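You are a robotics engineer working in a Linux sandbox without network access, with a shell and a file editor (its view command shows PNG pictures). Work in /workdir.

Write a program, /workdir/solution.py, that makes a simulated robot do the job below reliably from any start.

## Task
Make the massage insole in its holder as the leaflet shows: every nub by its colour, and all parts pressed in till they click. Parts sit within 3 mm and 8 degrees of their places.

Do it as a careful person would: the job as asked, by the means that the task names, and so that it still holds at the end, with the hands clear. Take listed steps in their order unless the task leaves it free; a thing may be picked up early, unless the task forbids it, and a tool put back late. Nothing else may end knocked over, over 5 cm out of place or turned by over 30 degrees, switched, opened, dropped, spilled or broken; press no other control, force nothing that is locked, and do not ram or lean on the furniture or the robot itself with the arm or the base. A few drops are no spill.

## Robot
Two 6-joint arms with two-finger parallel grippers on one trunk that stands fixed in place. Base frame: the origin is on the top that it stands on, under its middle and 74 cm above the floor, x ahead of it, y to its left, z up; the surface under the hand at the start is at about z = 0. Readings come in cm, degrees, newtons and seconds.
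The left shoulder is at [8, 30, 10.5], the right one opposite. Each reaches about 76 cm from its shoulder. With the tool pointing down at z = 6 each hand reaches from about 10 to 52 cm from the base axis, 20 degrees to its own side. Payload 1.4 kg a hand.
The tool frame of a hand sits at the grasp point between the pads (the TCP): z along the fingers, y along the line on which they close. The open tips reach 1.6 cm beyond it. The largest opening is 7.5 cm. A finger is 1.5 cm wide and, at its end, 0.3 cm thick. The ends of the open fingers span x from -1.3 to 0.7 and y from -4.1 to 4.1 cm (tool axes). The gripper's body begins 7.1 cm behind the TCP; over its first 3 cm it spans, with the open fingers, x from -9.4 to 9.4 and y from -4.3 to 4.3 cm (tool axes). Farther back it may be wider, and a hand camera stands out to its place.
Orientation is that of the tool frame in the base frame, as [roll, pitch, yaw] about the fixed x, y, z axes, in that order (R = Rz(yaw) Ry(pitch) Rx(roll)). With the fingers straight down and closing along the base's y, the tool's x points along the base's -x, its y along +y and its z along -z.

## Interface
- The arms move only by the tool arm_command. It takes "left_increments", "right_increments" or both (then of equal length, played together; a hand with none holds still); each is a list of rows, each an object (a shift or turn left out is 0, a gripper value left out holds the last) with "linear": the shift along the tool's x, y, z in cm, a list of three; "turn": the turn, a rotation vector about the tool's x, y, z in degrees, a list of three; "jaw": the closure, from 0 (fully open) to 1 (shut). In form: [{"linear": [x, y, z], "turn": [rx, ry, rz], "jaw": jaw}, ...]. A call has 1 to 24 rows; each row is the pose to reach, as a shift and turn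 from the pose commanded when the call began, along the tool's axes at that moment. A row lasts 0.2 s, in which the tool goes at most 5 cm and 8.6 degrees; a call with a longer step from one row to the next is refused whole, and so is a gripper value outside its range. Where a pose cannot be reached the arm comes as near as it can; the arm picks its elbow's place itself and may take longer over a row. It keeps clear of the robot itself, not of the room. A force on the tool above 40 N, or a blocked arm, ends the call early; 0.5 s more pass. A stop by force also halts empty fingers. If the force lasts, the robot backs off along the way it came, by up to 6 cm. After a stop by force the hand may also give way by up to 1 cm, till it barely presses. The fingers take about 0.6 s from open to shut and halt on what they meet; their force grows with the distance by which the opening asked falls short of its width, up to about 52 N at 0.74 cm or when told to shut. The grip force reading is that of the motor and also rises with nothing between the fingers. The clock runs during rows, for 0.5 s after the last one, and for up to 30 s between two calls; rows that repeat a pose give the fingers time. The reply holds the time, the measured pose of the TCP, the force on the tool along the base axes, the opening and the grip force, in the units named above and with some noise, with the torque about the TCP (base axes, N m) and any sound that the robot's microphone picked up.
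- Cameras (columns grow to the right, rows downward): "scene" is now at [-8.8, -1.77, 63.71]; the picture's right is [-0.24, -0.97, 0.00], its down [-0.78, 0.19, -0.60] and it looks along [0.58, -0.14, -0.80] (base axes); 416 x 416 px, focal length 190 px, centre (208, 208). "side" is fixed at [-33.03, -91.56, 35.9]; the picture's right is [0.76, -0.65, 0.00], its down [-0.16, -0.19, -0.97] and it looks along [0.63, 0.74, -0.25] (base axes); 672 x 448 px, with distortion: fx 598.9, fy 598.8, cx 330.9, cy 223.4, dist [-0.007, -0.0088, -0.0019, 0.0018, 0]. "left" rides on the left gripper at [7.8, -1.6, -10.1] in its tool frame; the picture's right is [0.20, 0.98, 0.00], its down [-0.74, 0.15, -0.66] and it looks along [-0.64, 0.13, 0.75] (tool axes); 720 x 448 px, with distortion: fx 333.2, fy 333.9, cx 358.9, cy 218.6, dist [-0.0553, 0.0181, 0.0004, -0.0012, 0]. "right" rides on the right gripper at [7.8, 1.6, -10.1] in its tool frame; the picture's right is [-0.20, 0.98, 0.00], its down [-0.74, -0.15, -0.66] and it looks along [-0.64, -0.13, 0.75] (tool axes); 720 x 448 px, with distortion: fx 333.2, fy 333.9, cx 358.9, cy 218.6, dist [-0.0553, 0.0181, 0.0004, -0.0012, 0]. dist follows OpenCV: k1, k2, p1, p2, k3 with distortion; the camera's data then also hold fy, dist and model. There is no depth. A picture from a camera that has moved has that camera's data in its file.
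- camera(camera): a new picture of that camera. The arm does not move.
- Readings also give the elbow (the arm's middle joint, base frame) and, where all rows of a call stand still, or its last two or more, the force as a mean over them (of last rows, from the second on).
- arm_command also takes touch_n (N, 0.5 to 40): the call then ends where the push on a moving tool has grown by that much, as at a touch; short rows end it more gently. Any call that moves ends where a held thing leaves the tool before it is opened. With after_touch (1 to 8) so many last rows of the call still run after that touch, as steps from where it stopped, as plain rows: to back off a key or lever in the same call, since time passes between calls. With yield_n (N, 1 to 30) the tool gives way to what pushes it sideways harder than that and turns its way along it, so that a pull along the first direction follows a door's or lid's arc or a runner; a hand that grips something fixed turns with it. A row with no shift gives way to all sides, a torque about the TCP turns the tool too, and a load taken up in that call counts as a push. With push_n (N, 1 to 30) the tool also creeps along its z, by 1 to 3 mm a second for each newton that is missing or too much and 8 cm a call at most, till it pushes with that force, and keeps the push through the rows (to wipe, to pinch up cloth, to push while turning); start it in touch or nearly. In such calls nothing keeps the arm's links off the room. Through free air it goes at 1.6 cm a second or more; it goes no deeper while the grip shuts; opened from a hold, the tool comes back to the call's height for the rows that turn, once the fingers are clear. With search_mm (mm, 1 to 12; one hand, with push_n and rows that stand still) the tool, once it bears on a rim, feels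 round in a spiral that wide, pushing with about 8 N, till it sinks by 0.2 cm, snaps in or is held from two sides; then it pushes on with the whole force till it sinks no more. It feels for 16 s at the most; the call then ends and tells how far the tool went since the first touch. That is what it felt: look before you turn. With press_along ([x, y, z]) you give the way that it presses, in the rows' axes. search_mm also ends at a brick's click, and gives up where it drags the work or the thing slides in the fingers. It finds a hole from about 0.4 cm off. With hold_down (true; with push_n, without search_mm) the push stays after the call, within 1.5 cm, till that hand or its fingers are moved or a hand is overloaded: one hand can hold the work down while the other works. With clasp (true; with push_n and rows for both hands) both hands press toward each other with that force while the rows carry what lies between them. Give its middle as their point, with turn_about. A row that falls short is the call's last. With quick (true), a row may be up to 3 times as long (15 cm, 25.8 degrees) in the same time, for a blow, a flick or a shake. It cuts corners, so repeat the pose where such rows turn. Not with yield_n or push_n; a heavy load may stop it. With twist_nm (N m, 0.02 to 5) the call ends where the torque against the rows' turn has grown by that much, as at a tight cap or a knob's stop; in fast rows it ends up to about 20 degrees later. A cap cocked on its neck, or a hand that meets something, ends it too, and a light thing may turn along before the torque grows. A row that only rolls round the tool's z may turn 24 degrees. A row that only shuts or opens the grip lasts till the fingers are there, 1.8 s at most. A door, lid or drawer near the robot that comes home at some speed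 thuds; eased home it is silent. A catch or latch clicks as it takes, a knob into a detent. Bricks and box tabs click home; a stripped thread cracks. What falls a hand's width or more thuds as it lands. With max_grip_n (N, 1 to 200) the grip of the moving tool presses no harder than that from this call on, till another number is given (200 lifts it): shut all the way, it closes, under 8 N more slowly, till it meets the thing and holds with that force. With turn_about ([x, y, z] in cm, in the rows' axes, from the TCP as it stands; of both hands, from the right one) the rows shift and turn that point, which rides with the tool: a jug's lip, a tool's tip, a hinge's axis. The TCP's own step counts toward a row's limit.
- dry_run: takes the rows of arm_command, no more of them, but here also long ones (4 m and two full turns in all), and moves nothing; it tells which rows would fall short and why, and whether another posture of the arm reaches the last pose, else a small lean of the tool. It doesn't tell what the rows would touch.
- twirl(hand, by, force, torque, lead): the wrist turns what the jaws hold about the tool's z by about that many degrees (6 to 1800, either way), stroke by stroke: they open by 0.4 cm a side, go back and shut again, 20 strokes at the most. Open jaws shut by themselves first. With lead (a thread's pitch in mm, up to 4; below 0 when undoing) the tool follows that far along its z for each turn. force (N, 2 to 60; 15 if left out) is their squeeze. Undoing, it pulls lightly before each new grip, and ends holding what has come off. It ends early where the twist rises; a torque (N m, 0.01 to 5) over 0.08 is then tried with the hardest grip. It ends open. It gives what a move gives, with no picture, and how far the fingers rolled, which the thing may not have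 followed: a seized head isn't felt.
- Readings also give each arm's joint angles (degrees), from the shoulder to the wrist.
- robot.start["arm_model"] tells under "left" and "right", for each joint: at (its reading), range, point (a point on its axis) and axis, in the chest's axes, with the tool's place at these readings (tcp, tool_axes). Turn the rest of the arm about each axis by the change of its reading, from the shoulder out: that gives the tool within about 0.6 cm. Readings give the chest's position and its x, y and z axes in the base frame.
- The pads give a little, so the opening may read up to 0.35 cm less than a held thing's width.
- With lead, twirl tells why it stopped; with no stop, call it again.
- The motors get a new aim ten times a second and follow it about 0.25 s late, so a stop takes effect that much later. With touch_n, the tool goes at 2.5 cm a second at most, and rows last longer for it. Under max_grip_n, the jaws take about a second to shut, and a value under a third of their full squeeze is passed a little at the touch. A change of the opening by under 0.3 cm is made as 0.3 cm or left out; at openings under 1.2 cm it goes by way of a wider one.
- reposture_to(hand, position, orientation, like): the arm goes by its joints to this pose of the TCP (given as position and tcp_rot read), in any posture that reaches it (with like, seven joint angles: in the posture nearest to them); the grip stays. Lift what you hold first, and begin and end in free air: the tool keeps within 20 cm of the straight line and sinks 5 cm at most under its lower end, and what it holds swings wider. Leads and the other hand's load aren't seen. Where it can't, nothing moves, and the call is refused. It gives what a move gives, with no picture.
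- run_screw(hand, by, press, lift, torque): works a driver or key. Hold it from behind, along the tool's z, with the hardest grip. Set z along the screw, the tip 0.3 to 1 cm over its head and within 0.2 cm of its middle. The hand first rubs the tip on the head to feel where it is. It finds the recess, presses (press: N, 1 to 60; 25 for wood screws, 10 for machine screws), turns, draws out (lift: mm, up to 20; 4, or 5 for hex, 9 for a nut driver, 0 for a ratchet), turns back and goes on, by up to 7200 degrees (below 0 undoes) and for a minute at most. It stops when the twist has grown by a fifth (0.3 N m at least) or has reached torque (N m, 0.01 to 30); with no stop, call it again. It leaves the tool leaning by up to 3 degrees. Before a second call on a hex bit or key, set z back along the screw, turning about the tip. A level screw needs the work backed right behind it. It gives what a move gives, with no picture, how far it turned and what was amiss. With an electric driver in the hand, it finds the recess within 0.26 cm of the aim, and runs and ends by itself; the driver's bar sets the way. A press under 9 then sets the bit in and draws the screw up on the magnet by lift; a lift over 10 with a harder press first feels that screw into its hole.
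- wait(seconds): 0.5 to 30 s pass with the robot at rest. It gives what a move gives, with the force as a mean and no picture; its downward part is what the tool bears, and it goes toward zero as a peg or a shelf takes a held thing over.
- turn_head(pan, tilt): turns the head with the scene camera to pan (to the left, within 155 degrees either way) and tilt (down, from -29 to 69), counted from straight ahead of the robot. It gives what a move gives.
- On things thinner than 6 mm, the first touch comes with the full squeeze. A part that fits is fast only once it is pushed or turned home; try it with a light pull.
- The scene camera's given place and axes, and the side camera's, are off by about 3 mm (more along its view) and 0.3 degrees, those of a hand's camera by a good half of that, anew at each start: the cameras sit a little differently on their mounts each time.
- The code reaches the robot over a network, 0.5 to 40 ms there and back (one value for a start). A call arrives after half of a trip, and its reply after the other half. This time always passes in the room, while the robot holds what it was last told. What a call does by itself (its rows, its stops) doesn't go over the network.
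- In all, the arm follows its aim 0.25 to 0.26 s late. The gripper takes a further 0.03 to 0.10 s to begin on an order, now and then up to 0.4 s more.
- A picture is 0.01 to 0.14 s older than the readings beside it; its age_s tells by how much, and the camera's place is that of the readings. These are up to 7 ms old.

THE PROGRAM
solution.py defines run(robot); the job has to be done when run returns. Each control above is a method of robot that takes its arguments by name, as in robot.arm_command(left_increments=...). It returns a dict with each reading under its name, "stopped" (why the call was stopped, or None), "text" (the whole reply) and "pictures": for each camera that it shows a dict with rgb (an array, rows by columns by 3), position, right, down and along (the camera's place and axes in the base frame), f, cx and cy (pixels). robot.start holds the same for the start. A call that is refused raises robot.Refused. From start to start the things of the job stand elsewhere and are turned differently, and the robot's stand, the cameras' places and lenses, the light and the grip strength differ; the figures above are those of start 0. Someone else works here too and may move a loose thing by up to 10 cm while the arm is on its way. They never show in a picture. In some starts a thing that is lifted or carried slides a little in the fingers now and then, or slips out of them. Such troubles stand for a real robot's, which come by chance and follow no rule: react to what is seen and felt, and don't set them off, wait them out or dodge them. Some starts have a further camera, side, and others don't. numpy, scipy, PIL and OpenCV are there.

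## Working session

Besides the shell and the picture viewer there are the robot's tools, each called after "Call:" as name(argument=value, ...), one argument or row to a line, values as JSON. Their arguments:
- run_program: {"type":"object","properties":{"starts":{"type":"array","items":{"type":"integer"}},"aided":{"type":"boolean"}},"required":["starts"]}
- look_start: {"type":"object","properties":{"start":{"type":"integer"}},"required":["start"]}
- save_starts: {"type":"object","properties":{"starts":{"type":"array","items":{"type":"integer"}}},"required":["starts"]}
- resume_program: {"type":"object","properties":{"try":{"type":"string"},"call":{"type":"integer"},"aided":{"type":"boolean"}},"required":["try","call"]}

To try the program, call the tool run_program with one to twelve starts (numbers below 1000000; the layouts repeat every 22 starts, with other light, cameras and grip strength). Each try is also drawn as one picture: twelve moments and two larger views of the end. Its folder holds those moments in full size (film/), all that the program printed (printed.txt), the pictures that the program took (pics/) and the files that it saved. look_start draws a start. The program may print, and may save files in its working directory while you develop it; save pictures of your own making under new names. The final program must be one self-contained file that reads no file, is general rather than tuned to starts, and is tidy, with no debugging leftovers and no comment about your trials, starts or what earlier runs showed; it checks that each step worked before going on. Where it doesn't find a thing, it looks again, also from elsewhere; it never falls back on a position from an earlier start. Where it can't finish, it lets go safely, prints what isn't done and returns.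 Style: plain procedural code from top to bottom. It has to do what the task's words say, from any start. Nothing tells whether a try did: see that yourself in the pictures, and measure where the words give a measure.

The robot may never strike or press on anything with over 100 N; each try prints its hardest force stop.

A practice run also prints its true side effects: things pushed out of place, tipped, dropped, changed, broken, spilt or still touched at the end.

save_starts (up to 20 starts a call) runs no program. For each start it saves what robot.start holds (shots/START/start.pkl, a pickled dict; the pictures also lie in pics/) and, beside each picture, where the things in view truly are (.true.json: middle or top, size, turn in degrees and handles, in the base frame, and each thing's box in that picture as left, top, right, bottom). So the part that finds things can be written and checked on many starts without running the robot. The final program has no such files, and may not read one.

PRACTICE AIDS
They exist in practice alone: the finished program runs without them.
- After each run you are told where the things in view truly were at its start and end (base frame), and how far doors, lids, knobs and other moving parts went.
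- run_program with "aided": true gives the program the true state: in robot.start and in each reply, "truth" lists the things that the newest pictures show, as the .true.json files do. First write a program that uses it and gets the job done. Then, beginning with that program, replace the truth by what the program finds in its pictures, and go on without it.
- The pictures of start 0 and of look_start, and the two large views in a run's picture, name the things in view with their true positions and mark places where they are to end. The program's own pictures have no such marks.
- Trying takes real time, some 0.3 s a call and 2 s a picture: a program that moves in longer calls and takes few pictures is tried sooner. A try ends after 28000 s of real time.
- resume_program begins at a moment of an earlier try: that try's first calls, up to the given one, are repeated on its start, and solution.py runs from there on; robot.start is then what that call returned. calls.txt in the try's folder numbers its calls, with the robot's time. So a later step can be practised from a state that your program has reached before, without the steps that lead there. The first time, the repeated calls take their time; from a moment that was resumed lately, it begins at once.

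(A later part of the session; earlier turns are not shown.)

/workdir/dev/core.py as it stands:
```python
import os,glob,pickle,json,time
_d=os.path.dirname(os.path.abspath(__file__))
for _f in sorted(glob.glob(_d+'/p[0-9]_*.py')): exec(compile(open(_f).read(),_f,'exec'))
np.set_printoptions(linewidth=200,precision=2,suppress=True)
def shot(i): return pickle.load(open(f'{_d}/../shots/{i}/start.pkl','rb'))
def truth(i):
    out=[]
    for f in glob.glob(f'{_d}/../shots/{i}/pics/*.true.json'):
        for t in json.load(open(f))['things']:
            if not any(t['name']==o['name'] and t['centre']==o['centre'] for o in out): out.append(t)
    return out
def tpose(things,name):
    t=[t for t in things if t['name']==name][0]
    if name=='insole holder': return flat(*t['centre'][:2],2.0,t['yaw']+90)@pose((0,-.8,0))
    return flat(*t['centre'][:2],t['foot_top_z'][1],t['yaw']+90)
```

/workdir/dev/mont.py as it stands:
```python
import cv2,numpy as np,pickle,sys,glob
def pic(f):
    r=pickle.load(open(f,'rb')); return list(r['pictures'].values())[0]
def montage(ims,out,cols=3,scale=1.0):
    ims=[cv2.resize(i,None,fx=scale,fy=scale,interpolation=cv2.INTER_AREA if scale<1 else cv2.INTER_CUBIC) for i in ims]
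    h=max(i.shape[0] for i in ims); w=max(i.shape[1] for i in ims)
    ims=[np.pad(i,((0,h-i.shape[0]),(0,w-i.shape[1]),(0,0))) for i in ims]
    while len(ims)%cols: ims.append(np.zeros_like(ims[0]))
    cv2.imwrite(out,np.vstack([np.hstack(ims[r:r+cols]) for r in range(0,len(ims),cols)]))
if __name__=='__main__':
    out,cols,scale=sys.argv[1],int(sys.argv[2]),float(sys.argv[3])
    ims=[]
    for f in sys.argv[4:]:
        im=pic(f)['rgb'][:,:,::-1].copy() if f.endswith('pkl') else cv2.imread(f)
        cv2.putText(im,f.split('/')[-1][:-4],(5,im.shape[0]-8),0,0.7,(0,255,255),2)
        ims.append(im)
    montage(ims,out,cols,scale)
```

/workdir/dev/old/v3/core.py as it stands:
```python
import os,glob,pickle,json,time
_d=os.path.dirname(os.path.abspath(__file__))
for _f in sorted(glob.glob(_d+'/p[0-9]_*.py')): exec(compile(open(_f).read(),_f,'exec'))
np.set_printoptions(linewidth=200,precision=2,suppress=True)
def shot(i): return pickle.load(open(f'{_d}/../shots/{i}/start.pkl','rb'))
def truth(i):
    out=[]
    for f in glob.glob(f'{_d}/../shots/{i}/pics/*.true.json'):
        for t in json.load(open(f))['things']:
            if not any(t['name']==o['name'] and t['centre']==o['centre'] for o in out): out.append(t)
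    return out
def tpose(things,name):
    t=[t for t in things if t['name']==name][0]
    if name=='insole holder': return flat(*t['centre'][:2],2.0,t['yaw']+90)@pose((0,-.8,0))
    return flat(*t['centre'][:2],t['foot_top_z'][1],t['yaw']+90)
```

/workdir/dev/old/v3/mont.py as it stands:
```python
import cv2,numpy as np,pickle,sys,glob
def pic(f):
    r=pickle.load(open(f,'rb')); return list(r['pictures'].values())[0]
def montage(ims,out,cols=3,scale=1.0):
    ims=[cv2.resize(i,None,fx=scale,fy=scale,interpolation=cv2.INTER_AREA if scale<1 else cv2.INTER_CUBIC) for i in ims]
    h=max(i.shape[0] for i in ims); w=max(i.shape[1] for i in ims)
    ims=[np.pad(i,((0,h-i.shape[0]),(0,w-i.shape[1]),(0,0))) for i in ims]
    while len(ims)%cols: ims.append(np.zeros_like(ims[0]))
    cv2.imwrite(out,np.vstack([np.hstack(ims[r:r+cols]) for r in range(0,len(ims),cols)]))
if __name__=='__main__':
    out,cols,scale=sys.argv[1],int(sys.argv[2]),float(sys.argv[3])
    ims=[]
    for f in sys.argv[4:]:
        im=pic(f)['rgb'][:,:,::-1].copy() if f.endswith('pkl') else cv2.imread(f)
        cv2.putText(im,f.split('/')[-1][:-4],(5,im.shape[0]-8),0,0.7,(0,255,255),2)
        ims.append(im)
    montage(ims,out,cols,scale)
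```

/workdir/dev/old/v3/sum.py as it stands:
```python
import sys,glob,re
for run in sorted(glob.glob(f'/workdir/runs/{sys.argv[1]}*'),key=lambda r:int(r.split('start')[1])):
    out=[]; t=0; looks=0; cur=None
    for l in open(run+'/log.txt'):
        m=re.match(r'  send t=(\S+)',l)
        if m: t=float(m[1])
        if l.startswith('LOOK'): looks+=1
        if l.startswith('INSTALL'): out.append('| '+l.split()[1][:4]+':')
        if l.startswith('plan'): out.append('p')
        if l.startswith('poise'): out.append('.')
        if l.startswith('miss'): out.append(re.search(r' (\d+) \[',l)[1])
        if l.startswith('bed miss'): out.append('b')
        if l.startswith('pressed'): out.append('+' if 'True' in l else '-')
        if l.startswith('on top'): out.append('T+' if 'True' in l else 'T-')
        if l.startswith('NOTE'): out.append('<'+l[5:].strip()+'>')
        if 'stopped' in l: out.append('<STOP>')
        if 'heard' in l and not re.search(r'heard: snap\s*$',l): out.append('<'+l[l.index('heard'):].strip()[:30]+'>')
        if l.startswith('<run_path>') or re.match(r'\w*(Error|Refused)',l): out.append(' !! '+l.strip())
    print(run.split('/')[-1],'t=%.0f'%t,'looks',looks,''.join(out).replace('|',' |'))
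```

```bash
cd /workdir/runs; for r in 018_* 023_*; do echo -n "$r: "; grep -E "^plan (heel|arch)" $r/log.txt | awk '{print $2,$5,$7,$9}' | tr '\n' ';'; echo; done; grep -l "would meet" */log.txt; grep -h "would meet" */log.txt | sed 's/.*(row/(row/' | cut -c1-60 | sort | uniq -c | sort -rn | head
```

```text
018_start16: heel score tilt turns;heel score tilt turns;arch score tilt turns;arch score tilt turns;
018_start17: heel score tilt turns;heel score tilt turns;arch score tilt turns;arch score tilt turns;
018_start18: heel score tilt turns;heel score tilt turns;arch score tilt turns;arch score tilt turns;
018_start19: heel score tilt turns;heel score tilt turns;arch score tilt turns;arch score tilt turns;arch score tilt turns;
018_start20: heel score tilt turns;heel score tilt turns;arch score tilt turns;arch score tilt turns;
018_start21: heel score tilt turns;heel score tilt turns;arch score tilt turns;arch score tilt turns;
018_start26: heel score tilt turns;heel score tilt turns;arch score tilt turns;arch score tilt turns;
018_start27: heel score tilt turns;heel score tilt turns;arch score tilt turns;arch score tilt turns;
018_start28: heel score tilt turns;heel score tilt turns;arch score tilt turns;arch score tilt turns;
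018_start29: heel score tilt turns;heel score tilt turns;arch score tilt turns;arch score tilt turns;
018_start30: 
018_start31: heel score tilt turns;heel score tilt turns;arch score tilt turns;arch score tilt turns;
023_start32: heel right 9.4 24;heel right 9.2 24;heel right 9.8 24;arch right 10.8 36;arch left 10.8 30;arch left 11.1 27;arch left 11.1 27;
023_start33: heel left 13.7 0;heel left 13.7 0;arch left 13.6 0;arch left 13.6 0;
023_start34: heel left 13.7 0;heel left 13.7 0;arch left 13.7 0;arch left 13.7 0;
023_start35: heel left 13.9 0;heel left 13.7 0;arch left 13.6 0;arch left 13.8 0;
023_start36: heel right 10.7 21;heel right 10.2 24;arch left 11.1 27;arch left 11.1 27;arch left 11.0 27;
023_start37: heel right 10.2 27;heel right 8.5 27;arch left 11.3 24;arch left 11.1 24;arch left 11.1 24;
023_start38: heel left 13.7 0;heel left 13.7 0;arch left 13.8 0;arch left 13.8 0;
023_start39: heel right 10.5 24;heel right 7.7 21;
023_start40: heel left 13.7 0;heel left 13.7 0;arch left 13.7 0;arch left 13.7 0;
023_start41: heel right 10.2 21;heel right 8.8 21;
023_start42: heel right 9.6 36;heel right 8.3 24;heel right 8.4 24;arch left 10.9 27;arch left 10.6 30;arch left 10.6 30;
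023_start43: heel right 9.2 24;heel right 8.1 24;heel right 8.6 24;arch left 11.2 24;arch left 11.0 27;arch left 11.0 27;
007_start0/log.txt
011_start0/log.txt
016_start1/log.txt
017_start4/log.txt
018_start26/log.txt
018_start27/log.txt
022_start3/log.txt
023_start39/log.txt
023_start41/log.txt
      4 (row 1: the arm would meet the other arm; short by 1.8 cm an
      3 (row 1: the arm would meet the other arm; short by 3.5 cm an
      3 (row 1: the arm would meet the other arm; short by 3.2 cm an
      3 (row 1: the arm would meet the other arm; short by 2.9 cm an
      3 (row 1: the arm would meet the other arm; short by 2.0 cm an
      3 (row 1: the arm would meet the other arm; short by 1.9 cm an
      2 (row 1: the arm would meet the other arm; short by 2.6 cm an
      2 (row 1: the arm would meet the other arm; short by 1.2 cm an
      1 (row 6: the arm would meet the other arm; short by 0.5 cm an
      1 (row 4: the arm would meet the other arm; short by 0.7 cm an
```

```bash
cd /workdir/dev; diff old/v3/p4_things.py p4_things.py | head -5; ls old/v3; grep -n "def comfort" -A12 old/v3/*.py; grep -n "def plan" -A25 old/v3/*.py | head -60
```

```text
6a7
>     """A thing to look for. Unless it has fallen, it lies level at height z."""
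8c9
<                             large=True, rough=None, seen={})
---
a3.py
a4.py
a5.py
aik.py
build.sh
c1.py
cam.py
core.py
d1.py
d2.py
ed.py
ex1.py
ex2.py
ex3.py
ex4.py
ex5.py
ex6.py
ex7.py
ex8.py
ex9.py
f1.py
f2.py
f3.py
f4.py
fit0.py
fits.pkl
footba.pkl
footmean.npy
footmodel.npz
h1.py
k2.py
k3.py
k4.py
kin.py
l1.py
l2.py
lf.py
lf2.py
lib0.py
m1.py
m2.py
m3.py
m4.py
m5.py
m6.py
model2.pkl
models.pkl
mont.py
n1.py
n2.py
o1.py
obs.pkl
p0_head.py
p1_geom.py
p2_vision.py
p3_arm.py
p4_things.py
p5_steps.py
plot.py
q1.py
q2.py
q3.py
q4.py
q5.py
r1.py
r2.py
s1.py
s2.py
seated.pkl
show.py
sum.py
t1.py
tail.py
old/v3/p5_steps.py:10:def comfort(arm, tool):
old/v3/p5_steps.py-11-    """How well a pose suits an arm: off the ends of its joints, elbow bent, clear of both arms' bases."""
old/v3/p5_steps.py-12-    joints = inverse(arm.side, tool) - arm.offsets
old/v3/p5_steps.py-13-    camera = np.hypot(*(apply(tool, arm.mount[:3, 3])[:2] - (6, 30 * arm.side)))
old/v3/p5_steps.py-14-    other = np.hypot(*(tool[:2, 3] - (6, -30 * arm.side)))
old/v3/p5_steps.py-15-    return (min(margin(arm, tool), 5) + 0.15 * min(inverse(arm.side, raised(tool, 2))[2], 45) + min(camera - 13, 0)
old/v3/p5_steps.py-16-            + min(other - 23, 0) - 0.01 * abs(joints[5]))
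old/v3/p5_steps.py-17-
old/v3/p5_steps.py-18-
old/v3/p5_steps.py-19-def room(work, tool, width):
old/v3/p5_steps.py-20-    """The least distance from the fingers to the parts in the footbed, for a tool pose in the footbed's frame."""
old/v3/p5_steps.py-21-    fingers = apply(tool, [(x, side * (width / 2 + 0.45), 0.7) for x in np.linspace(-1.3, 0.7, 6) for side in (1, -1)])
old/v3/p5_steps.py-22-    return min([1.0] + [(np.linalg.norm((fingers - part.seat[:3, 3])[:, :2] / part.half_size, axis=1).min() - 1)
old/v3/p5_steps.py:26:def plan(work, part, source, target):
old/v3/p5_steps.py-27-    """Choose the arm and the grips, in the part's frame, for taking a part at one pose and seating it at another."""
old/v3/p5_steps.py-28-    best = None
old/v3/p5_steps.py-29-    for arm in work.arms:
old/v3/p5_steps.py-30-        for tilt in range(0, 37, 3):
old/v3/p5_steps.py-31-            grips = [grip_pose(part.grip_at, turn, tilt) for turn in part.turns]
old/v3/p5_steps.py-32-            taking = np.array([comfort(arm, source @ grip) for grip in grips])
old/v3/p5_steps.py-33-            seating = np.array([comfort(arm, target @ grip) + 15 * min(room(work, part.seat @ grip, width) - 0.5, 0)
old/v3/p5_steps.py-34-                                for grip, width in zip(grips, part.widths)])
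old/v3/p5_steps.py-35-            if part.keyed:
old/v3/p5_steps.py-36-                taking = seating = np.minimum(taking, seating)
old/v3/p5_steps.py-37-            score = min(taking.max(), seating.max()) + 0.1 * (taking.max() + seating.max()) - 0.08 * tilt
old/v3/p5_steps.py-38-            if best is None or score > best.score:
old/v3/p5_steps.py-39-                turn = part.turns[seating.argmax()] - part.turns[taking.argmax()]
old/v3/p5_steps.py-40-                best = SimpleNamespace(score=score, arm=arm, taking=grips[taking.argmax()], tilt=tilt,
old/v3/p5_steps.py-41-                                       seat=part.seat @ flat(0, 0, 0, turn), width=part.widths[taking.argmax()])
old/v3/p5_steps.py-42-    say('plan', part.name, best.arm.name, 'score %.1f' % best.score, 'tilt', best.tilt, 'turns %.0f %.0f' % (yaw_of(best.taking @ pose(turn=(0, 180, 0))), yaw_of(best.seat @ best.taking @ pose(turn=(0, 180, 0)))))  #DBG
old/v3/p5_steps.py-43-    if min(margin(best.arm, source @ best.taking), margin(best.arm, target @ np.linalg.inv(part.seat) @ best.seat @ best.taking)) < -3:
old/v3/p5_steps.py-44-        raise Trouble(f'no arm reaches both the {part.name} and its place')
old/v3/p5_steps.py-45-    return best
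old/v3/p5_steps.py-46-
old/v3/p5_steps.py-47-
old/v3/p5_steps.py-48-def holds(arm, width):
old/v3/p5_steps.py-49-    return 0.6 * width < arm.gap < width + 0.25
old/v3/p5_steps.py-50-
old/v3/p5_steps.py-51-
```

View /workdir/runs/023_start39/film.png

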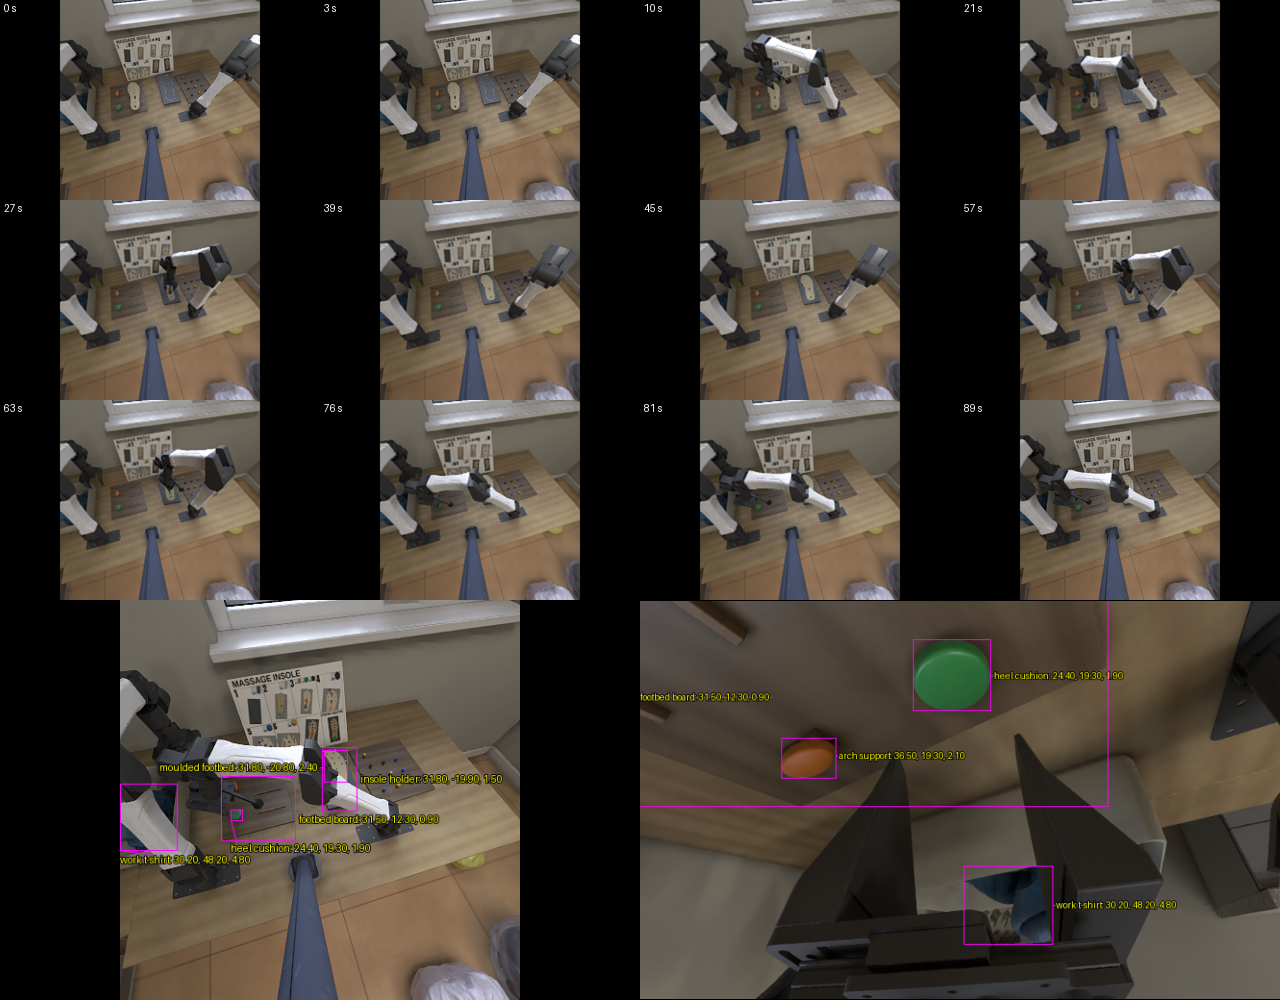

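```bash
cd /workdir/dev; cat > z1.py <<'E'
from core import *
from mont import montage
ims=[]
for s in range(22):
    d=shot(s)
    print(s, d['left_position'], d['right_position'], list(d['pictures']))
for s in (0,1,2,3,6,17):
    d=shot(s)
    ims.append(cv2.resize(d['pictures']['scene']['rgb'][:,:,::-1],None,fx=1.2,fy=1.2))
montage(ims,'/workdir/tmp/a.png',3)
E
python3 z1.py; for r in /workdir/runs/018_*; do echo -n "$r: "; grep -E "^plan (heel|arch)" $r/log.txt | awk '{print $2,$4,$6,$8}' | tr '\n' ';'; echo; done; grep -h "would meet" /workdir/runs/{016,017,018,022}*/log.txt | cut -c1-330
```

```text
0 [39.75, 29.51, 11.34] [18.79, -62.95, 11.72] ['scene', 'right', 'left', 'side']
1 [39.81, 29.53, 10.72] [39.72, -29.52, 11.93] ['scene', 'right', 'left', 'side']
2 [39.67, 29.52, 11.25] [39.76, -29.48, 11.88] ['scene', 'right', 'left', 'side']
3 [39.73, 29.54, 12.42] [39.78, -29.55, 12.66] ['scene', 'right', 'left', 'side']
4 [39.47, 29.52, 11.4] [39.68, -29.53, 11.96] ['scene', 'right', 'left', 'side']
5 [39.73, 29.55, 11.3] [39.74, -29.54, 11.94] ['scene', 'right', 'left', 'side']
6 [39.84, 29.57, 11.32] [16.1, -54.15, 12.49] ['scene', 'right', 'left', 'side']
7 [39.51, 29.54, 11.88] [16.04, -54.26, 12.44] ['scene', 'right', 'left', 'side']
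8 [39.17, 29.46, 11.3] [39.77, -29.51, 11.9] ['scene', 'right', 'left', 'side']
9 [39.16, 29.56, 11.39] [39.72, -29.56, 11.93] ['scene', 'right', 'left', 'side']
10 [39.66, 29.53, 11.26] [18.86, -62.92, 11.61] ['scene', 'right', 'left', 'side']
11 [39.62, 29.5, 11.19] [39.68, -29.5, 11.84] ['scene', 'right', 'left', 'side']
12 [39.59, 29.51, 11.28] [39.71, -29.6, 11.95] ['scene', 'right', 'left', 'side']
13 [39.61, 29.49, 11.24] [39.77, -29.53, 11.9] ['scene', 'right', 'left', 'side']
14 [39.84, 29.51, 11.39] [18.82, -62.98, 11.68] ['scene', 'right', 'left', 'side']
15 [39.84, 29.54, 11.41] [18.88, -62.91, 11.69] ['scene', 'right', 'left', 'side']
16 [39.79, 29.49, 10.64] [39.63, -29.53, 11.9] ['scene', 'right', 'left', 'side']
17 [39.71, 29.55, 11.19] [18.8, -62.91, 11.7] ['scene', 'right', 'left', 'side']
18 [39.74, 29.49, 10.99] [39.87, -29.53, 11.89] ['scene', 'right', 'left', 'side']
19 [39.7, 29.5, 11.29] [18.88, -62.88, 11.66] ['scene', 'right', 'left', 'side']
20 [39.54, 29.48, 10.88] [18.91, -62.82, 11.87] ['scene', 'right', 'left', 'side']
21 [39.65, 29.5, 11.25] [18.87, -62.91, 11.68] ['scene', 'right', 'left', 'side']
/workdir/runs/018_start16: heel left 13.7 0;heel left 13.7 0;arch left 13.6 0;arch left 13.8 0;
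/workdir/runs/018_start17: heel left 11.5 21;heel left 11.4 21;arch left 10.8 30;arch left 10.8 30;
/workdir/runs/018_start18: heel left 13.7 0;heel left 13.7 0;arch left 13.7 0;arch left 13.7 0;
/workdir/runs/018_start19: heel left 11.2 24;heel left 11.2 24;arch right 10.8 36;arch left 10.7 30;arch left 10.7 30;
/workdir/runs/018_start20: heel left 11.5 18;heel left 11.4 21;arch left 10.7 30;arch left 10.7 30;
/workdir/runs/018_start21: heel left 11.6 21;heel left 11.6 21;arch left 11.1 27;arch left 11.0 27;
/workdir/runs/018_start26: heel left 13.8 0;heel left 13.6 0;arch left 13.6 0;arch left 13.6 0;
/workdir/runs/018_start27: heel left 13.8 0;heel left 13.7 0;arch left 13.6 0;arch left 13.6 0;
/workdir/runs/018_start28: heel left 11.1 24;heel left 11.6 18;arch left 10.8 30;arch left 10.8 30;
/workdir/runs/018_start29: heel left 11.1 24;heel left 11.4 21;arch left 10.7 30;arch left 10.7 30;
/workdir/runs/018_start30: 
/workdir/runs/018_start31: heel left 13.7 0;heel left 13.7 0;arch left 13.6 0;arch left 13.6 0;
  send t=281.0 left 20 None  at [ 24.82 -14.59  14.38] slack [0. 0. 0. 0. 0. 0.] F [-2.4, 5.3, -2.3] gap 3.25 0.1  left hand out of reach, approached as far as the arm can: row 19 (row 19: the arm would meet the other arm; short by 0.4 cm and 0.0 degrees)
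  send t=104.3 left 18 0.0  at [ 5.3  -1.9  16.14] slack [0. 0. 0. 0. 0. 0.] F [1.9, 1.4, -0.7] gap 7.43 0.2  left hand out of reach, approached as far as the arm can: row 10 (row 10: the arm would meet the robot's body; short by 1.8 cm and 3.0 degrees)
  send t=106.1 left 11 0.0  at [ 5.32 -1.9  16.14] slack [0. 0. 0. 0. 0. 0.] F [1.8, 0.7, -0.1] gap 7.43 0.1  left hand out of reach, approached as far as the arm can: row 1 (row 1: the arm would meet the robot's body; short by 2.6 cm and 1.0 degrees)
  send t=115.5 left 25 0.0  at [ 4.6  -2.38 16.19] slack [0. 0. 0. 0. 0. 0.] F [0.7, -0.8, -1.0] gap 7.46 0.0  left hand out of reach, approached as far as the arm can: row 17 (row 17: the arm would meet the robot's body; short by 0.9 cm and 2.0 degrees)
  send t=116.5 left 14 0.0  at [ 4.59 -2.38 16.19] slack [0. 0. 0. 0. 0. 0.] F [0.0, -0.7, -0.8] gap 7.46 0.2  left hand out of reach, approached as far as the arm can: row 1 (row 1: the arm would meet the robot's body; short by 1.5 cm and 6.0 degrees)
  send t=217.4 left 6 None  at [ 24.65 -24.1    8.09] slack [0. 0. 0. 0. 0. 0.] F [-1.4, 5.4, -1.4] gap 7.47 0.0  left hand out of reach, approached as far as the arm can: row 6 (row 6: the arm would meet the other arm; short by 0.5 cm and 1.0 degrees) | the left forearm leant on something, up to 14 N
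  send t=221.3 left 2 None  at [ 23.98 -23.3    6.54] slack [0. 0. 0. 0. 0. 0.] F [2.4, -2.4, -0.6] gap 2.69 0.1  left hand out of reach, approached as far as the arm can: row 2 (row 2: the arm would meet the other arm; short by 3.5 cm and 3.0 degrees) | the left forearm leant on something, up to 8 N
  send t=215.1 left 25 None  at [ 23.31 -23.48   8.65] slack [0. 0. 0. 0. 0. 0.] F [-2.5, 5.9, -2.0] gap 3.09 0.1  left hand out of reach, approached as far as the arm can: row 24 (row 24: the arm would meet the other arm; short by 1.8 cm and 2.0 degrees)
  send t=216.5 left 2 0.65  at [ 23.01 -23.6    7.8 ] slack [0. 0. 0. 0. 0. 0.] F [1.1, -1.0, 1.0] gap 2.6 0.1  left hand out of reach, approached as far as the arm can: row 1 (row 1: the arm would meet the other arm; short by 1.2 cm and 1.0 degrees)
  send t=218.9 left 1 None  at [ 22.98 -23.52   7.66] slack [0. 0. 0. 0. 0. 0.] F [0.4, 2.7, -0.7] gap 2.6 0.0  left hand out of reach, approached as far as the arm can: row 1 (row 1: the arm would meet the other arm; short by 1.9 cm and 2.0 degrees)
  send t=220.3 left 1 0.65  at [ 22.92 -23.66   7.6 ] slack [0. 0. 0. 0. 0. 0.] F [0.9, -2.1, 0.5] gap 2.6 0.0  left hand out of reach, approached as far as the arm can: row 1 (row 1: the arm would meet the other arm; short by 2.5 cm and 1.0 degrees)
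  send t=222.6 left 1 None  at [ 22.91 -23.58   7.52] slack [0. 0. 0. 0. 0. 0.] F [0.4, 3.5, -0.5] gap 2.6 0.1  left hand out of reach, approached as far as the arm can: row 1 (row 1: the arm would meet the other arm; short by 1.8 cm and 2.0 degrees)
  send t=224.0 left 1 0.65  at [ 22.88 -23.69   7.32] slack [0. 0. 0. 0. 0. 0.] F [0.1, 1.1, -0.1] gap 2.6 0.1  left hand out of reach, approached as far as the arm can: row 1 (row 1: the arm would meet the other arm; short by 2.6 cm and 2.0 degrees)
  send t=226.8 left 1 None  at [ 22.9  -23.61   7.29] slack [0. 0. 0. 0. 0. 0.] F [-0.7, 2.8, -0.9] gap 2.6 0.0  left hand out of reach, approached as far as the arm can: row 1 (row 1: the arm would meet the other arm; short by 2.0 cm and 2.0 degrees)
  send t=228.2 left 1 0.65  at [ 22.86 -23.7    7.26] slack [0. 0. 0. 0. 0. 0.] F [2.9, -4.8, 1.4] gap 2.6 0.1  left hand out of reach, approached as far as the arm can: row 1 (row 1: the arm would meet the other arm; short by 2.4 cm and 2.0 degrees)
  send t=231.2 left 1 None  at [ 22.84 -23.66   7.35] slack [0. 0. 0. 0. 0. 0.] F [-1.8, 5.0, -2.5] gap 2.6 0.1  left hand out of reach, approached as far as the arm can: row 1 (row 1: the arm would meet the other arm; short by 1.9 cm and 2.0 degrees)
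  send t=232.6 left 1 0.65  at [ 22.85 -23.68   7.15] slack [0. 0. 0. 0. 0. 0.] F [1.3, -3.1, 0.8] gap 2.6 0.1  left hand out of reach, approached as far as the arm can: row 1 (row 1: the arm would meet the other arm; short by 2.7 cm and 2.0 degrees)
  send t=235.4 left 1 None  at [ 22.86 -23.64   7.11] slack [0. 0. 0. 0. 0. 0.] F [-0.7, 1.4, 0.4] gap 2.6 0.0  left hand out of reach, approached as far as the arm can: row 1 (row 1: the arm would meet the other arm; short by 1.9 cm and 2.0 degrees)
  send t=236.8 left 1 0.65  at [ 22.81 -23.66   6.96] slack [0. 0. 0. 0. 0. 0.] F [0.9, -1.7, 1.2] gap 2.6 0.1  left hand out of reach, approached as far as the arm can: row 1 (row 1: the arm would meet the other arm; short by 2.6 cm and 2.0 degrees)
  send t=240.2 left 1 None  at [ 22.85 -23.6    8.  ] slack [0. 0. 0. 0. 0. 0.] F [-1.5, 5.6, -1.4] gap 2.6 0.1  left hand out of reach, approached as far as the arm can: row 1 (row 1: the arm would meet the other arm; short by 2.0 cm and 3.0 degrees)
  send t=240.9 left 1 0.65  at [ 22.85 -23.61   8.  ] slack [0. 0. 0. 0. 0. 0.] F [-1.0, 4.9, -1.2] gap 2.6 0.1  left hand out of reach, approached as far as the arm can: row 1 (row 1: the arm would meet the other arm; short by 3.3 cm and 4.0 degrees)
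  send t=242.9 left 1 None  at [ 22.84 -23.6    8.01] slack [0. 0. 0. 0. 0. 0.] F [-1.9, 4.4, -2.5] gap 2.6 0.1  left hand out of reach, approached as far as the arm can: row 1 (row 1: the arm would meet the other arm; short by 2.0 cm and 4.0 degrees)
  send t=243.7 left 1 0.65  at [ 22.84 -23.61   8.01] slack [0. 0. 0. 0. 0. 0.] F [-1.3, 4.9, -1.3] gap 2.6 0.1  left hand out of reach, approached as far as the arm can: row 1 (row 1: the arm would meet the other arm; short by 3.2 cm and 4.0 degrees)
  send t=319.1 left 1 0.0  at [ 31.12 -18.07   9.02] slack [0. 0. 0. 0. 0. 0.] F [-1.3, 4.2, -0.5] gap 7.5 0.0  left hand out of reach, approached as far as the arm can: row 1 (row 1: the arm would meet the other arm; short by 1.2 cm and 1.0 degrees)
  send t=384.8 left 1 0.0  at [ 31.18 -17.89   8.11] slack [0. 0. 0. 0. 0. 0.] F [2.7, -6.4, 1.0] gap 7.47 0.1  left hand out of reach, approached as far as the arm can: row 1 (row 1: the arm would meet the other arm; short by 0.7 cm and 0.0 degrees)
```

View /workdir/tmp/a.png

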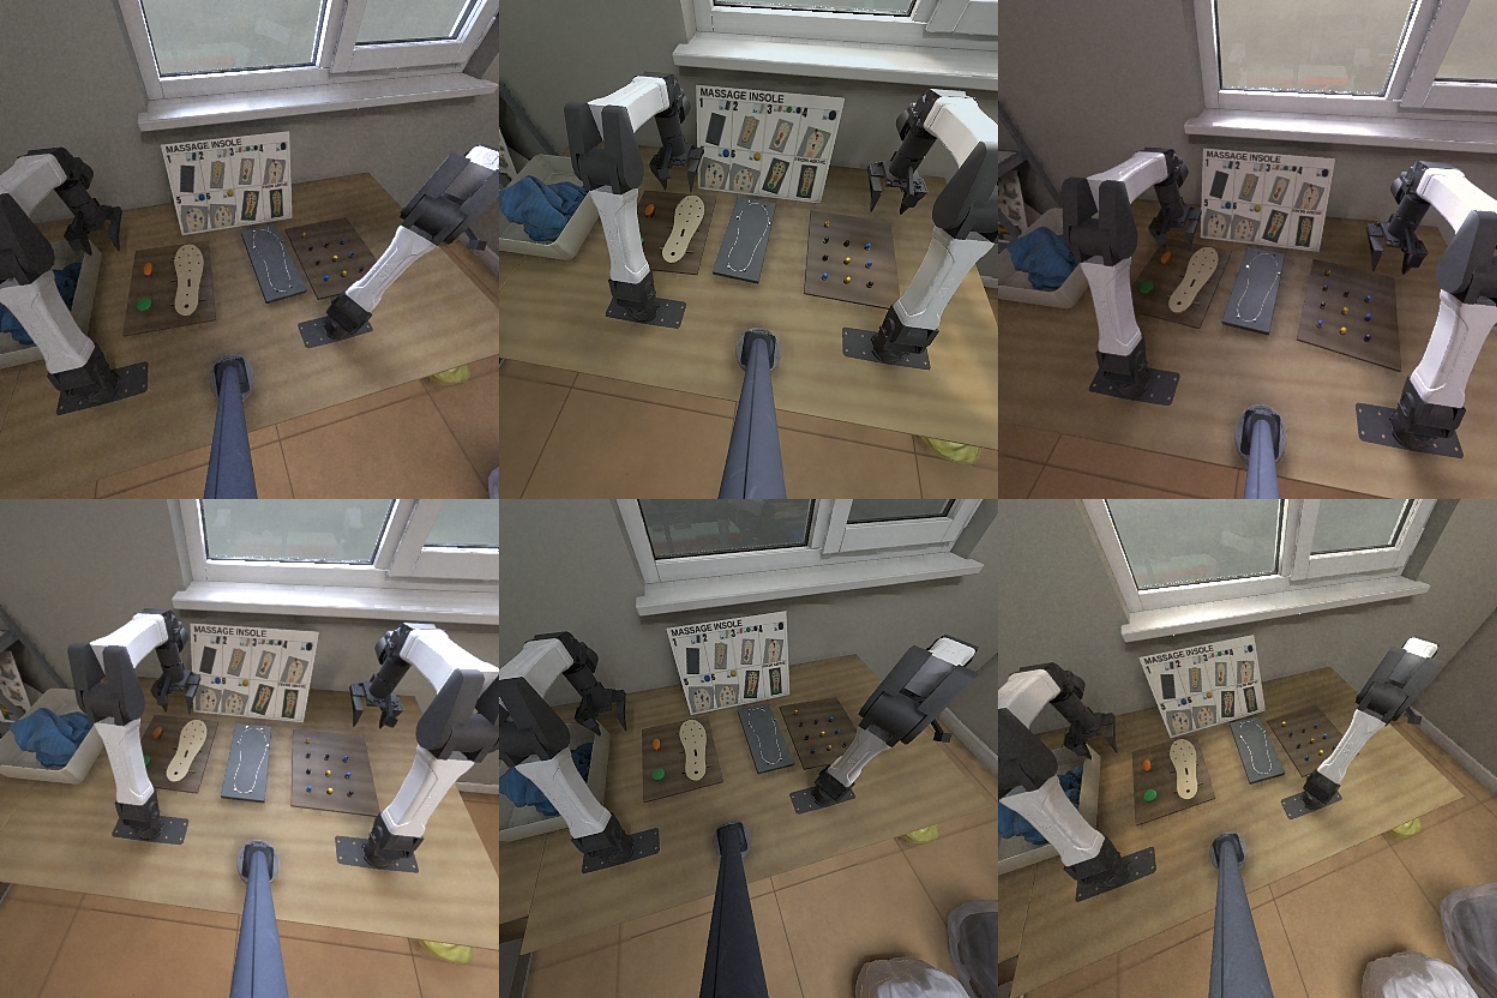

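```bash
cd /workdir/dev; grep -n "keyed" old/v3/p5_steps.py | cut -c1-200; for r in 016 017 018 021 022; do python3 sum.py $r | sed -E 's/^([^ ]+) .*(heel:[^|]*\| arch:[^|]*).*/\1 \2/' | cut -c1-200; done; grep -h "^plan heel" /workdir/runs/022*/log.txt
```

```text
35:            if part.keyed:
239:                           turns=turns, widths=np.broadcast_to(widths, len(turns)), state='waiting', keyed=True,
256:    nubs = [make_part(colour + ' nub', work.board, (*hole, 0), turned(NUB), around, 1.2, keyed=False, colour=colour,
016_start0 heel:pp0...1...2..3-T+ | arch:pp0...1...2...3...4-T+ 
016_start1 heel:pp0..1+ | arch:pp0...1.2.3+ 
016_start3 heel:pp0.1.2-T+ | arch:p !! <run_path>.Trouble: the arch support is not to be found
016_start6 heel:pp0.1..2...3..4+ | arch:pp0...1...2...3+ 
017_start2 heel:pp0.1-T+ | arch:pp0....1+ 
017_start4 t=116 looks 21 ppb..b...b...b.. | blac:pp0....1....2+ | heel:p !! <run_path>.Trouble: the heel cushion is not to be found
017_start5 t=85 looks 17 ppb | blac:pp0..1+ | heel:p !! <run_path>.Trouble: the heel cushion is not to be found
017_start7 heel:pp0..1+ | arch:pp0..1.2....3....4....50...1....2..3....4..50...1...2..3....4....50...1.2....3..4....5 !! <run_path>.Trouble: the arch support does not go into its hole
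017_start8 heel:pp0....1<heard: pop>+ | arch:pp0...1+ 
017_start9 heel:pp0.1+ | arch:pp0....1.2+ 
017_start10 heel:pp0.1....2....3....4....50....1-T+ | arch:pp0...1....2...3+ 
017_start11 heel:pp0..1+ | arch:pp0....1+ 
017_start12 heel:pp0..1-T+ | arch:pp0...1+ 
017_start13 heel:pp0....1+ | arch:pp0...1+ 
017_start14 heel:pp0.1...2<heard: pop>+ | arch:pp0....1+ 
017_start15 heel:pp0.1....2+ | arch:pp0..1+ 
018_start16 heel:pp0..1+ | arch:pp<slid [-0.06  0.01 -0.22  0.05 -0.21 -0.17]>0.1+ 
018_start17 heel:pp<slid [-0.19  0.04 -0.09  0.61 -0.18 -1.72]>0.1..2-T+ | arch:pp0.1+ 
018_start18 heel:pp0...1..2+ | arch:pp<slid [-0.03 -0.01 -0.22  0.06 -0.34  0.03]>0....1+ 
018_start19 heel:pp<slid [-0.24  0.02 -0.13  0.88  0.21 -2.82]>0.1-T+ | arch:ppp<lost in hand>0...<slid [-0.21  0.01 -0.18 -0.07 -0.    0.47]>1+ 
018_start20 heel:pp0..1...2...3...4....5+ | arch:pp<lost in hand>0....<slid [-0.27  0.01 -0.13 -0.13 -0.08  1.22]>1....2+ 
018_start21 heel:pp0..1....2...3...4....50....1.2+ | arch:pp0....1+ 
018_start26 heel:p<moved heel cushion [-6.7  13.62]>p0.1....2-T+ | arch:pp0...1+ 
018_start27 heel:p<moved heel cushion [-7.44 12.72]>p<slid [-0.24  0.05 -0.03  0.15 -0.07 -0.03]>0..1...2+ | arch:pp0....1+ 
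018_start28 heel:p<moved footbed [-2.84 -1.98]>p0..1+ | arch:pp0...1+ 
018_start29 heel:pp0....1+ | arch:pp<lost in hand>0.<slid [-0.16  0.04 -0.26 -0.06 -0.26  0.26]>1+ 
018_start30 t=28 looks 7 pp<lost in hand><slid [-0.38 -0.03  0.55  2.96  7.46  2.22]>b....<lost in hand>b !! <run_path>.Dropped
018_start31 heel:pp<slid [-0.14  0.03 -0.16 -0.03 -0.33 -0.01]>0..1....2+ | arch:pp0..1+ 
021_start0 t=446 looks 91 pp<slid False [-0.11 -0.03  0.26 -0.57  2.38  0.46]>b[0.18 0.21 0.37] | blac:pp<staged hover><lost at [ 24.61 -18.95   6.8 ]>SSsSSssSSu000SSsSSu<lost at [ 28.12 -13.96   2.71
021_start3 heel:pp<staged transit><lost at [28.78 17.96  8.01]>SSp<slid True [-0.31  0.07  0.35 -0.52 -8.19 -2.83]>0<slid True [ 0.18 -0.05 -0.27  0.15  3.91  2.14]>0....<slid False [ 0.17  0.04 -0.2 
022_start0 t=654 looks 130 ppp<slid False [-0.15  0.    0.28 -1.75  1.96 -0.25]>b.b..<slid False [-0.09 -0.17  0.12  2.35  1.5   2.88]>b.b.b.b...[0.07 0.42 0.33] | blac:pp<staged hover><lost at [ 24.8
022_start3 heel:pp<staged transit><lost at [28.67 17.94  8.02]>SSp0...1..2..3....4+ | arch:pp<staged hover><lost at [27.85  5.25  6.8 ]>SST+ 
plan heel cushion upright right score 8.8 tilt 27 joints [ 68.71  50.08  54.26  50.26  80.51 -19.15] [ 23.65 -24.77 141.52  53.47  64.71 -68.04]
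plan heel cushion upright right score 7.7 tilt 27 joints [ 69.83  49.94  54.56  49.79  81.46 -17.14] [ 23.65 -24.77 141.52  53.47  64.71 -68.04]
plan heel cushion upright right score 13.7 tilt 0 joints [ 36.44   7.73 114.53  57.74  90.    32.28] [ 29.18  -7.55 129.98  57.58  90.    24.97]
plan heel cushion upright left score 13.7 tilt 0 joints [-15.99   0.2  125.2   54.6   90.   -30.99] [ 50.15  14.81 106.07  59.12  90.    36.85]
plan heel cushion upright left score 13.7 tilt 0 joints [-19.89  -1.3  126.68  54.62  90.   -34.24] [ 50.15  14.81 106.07  59.12  90.    36.85]
plan heel cushion upright left score 13.8 tilt 0 joints [ 19.36   6.76 118.46  54.78  90.   -24.63] [ 56.2   13.62 107.58  58.8   90.    12.22]
```

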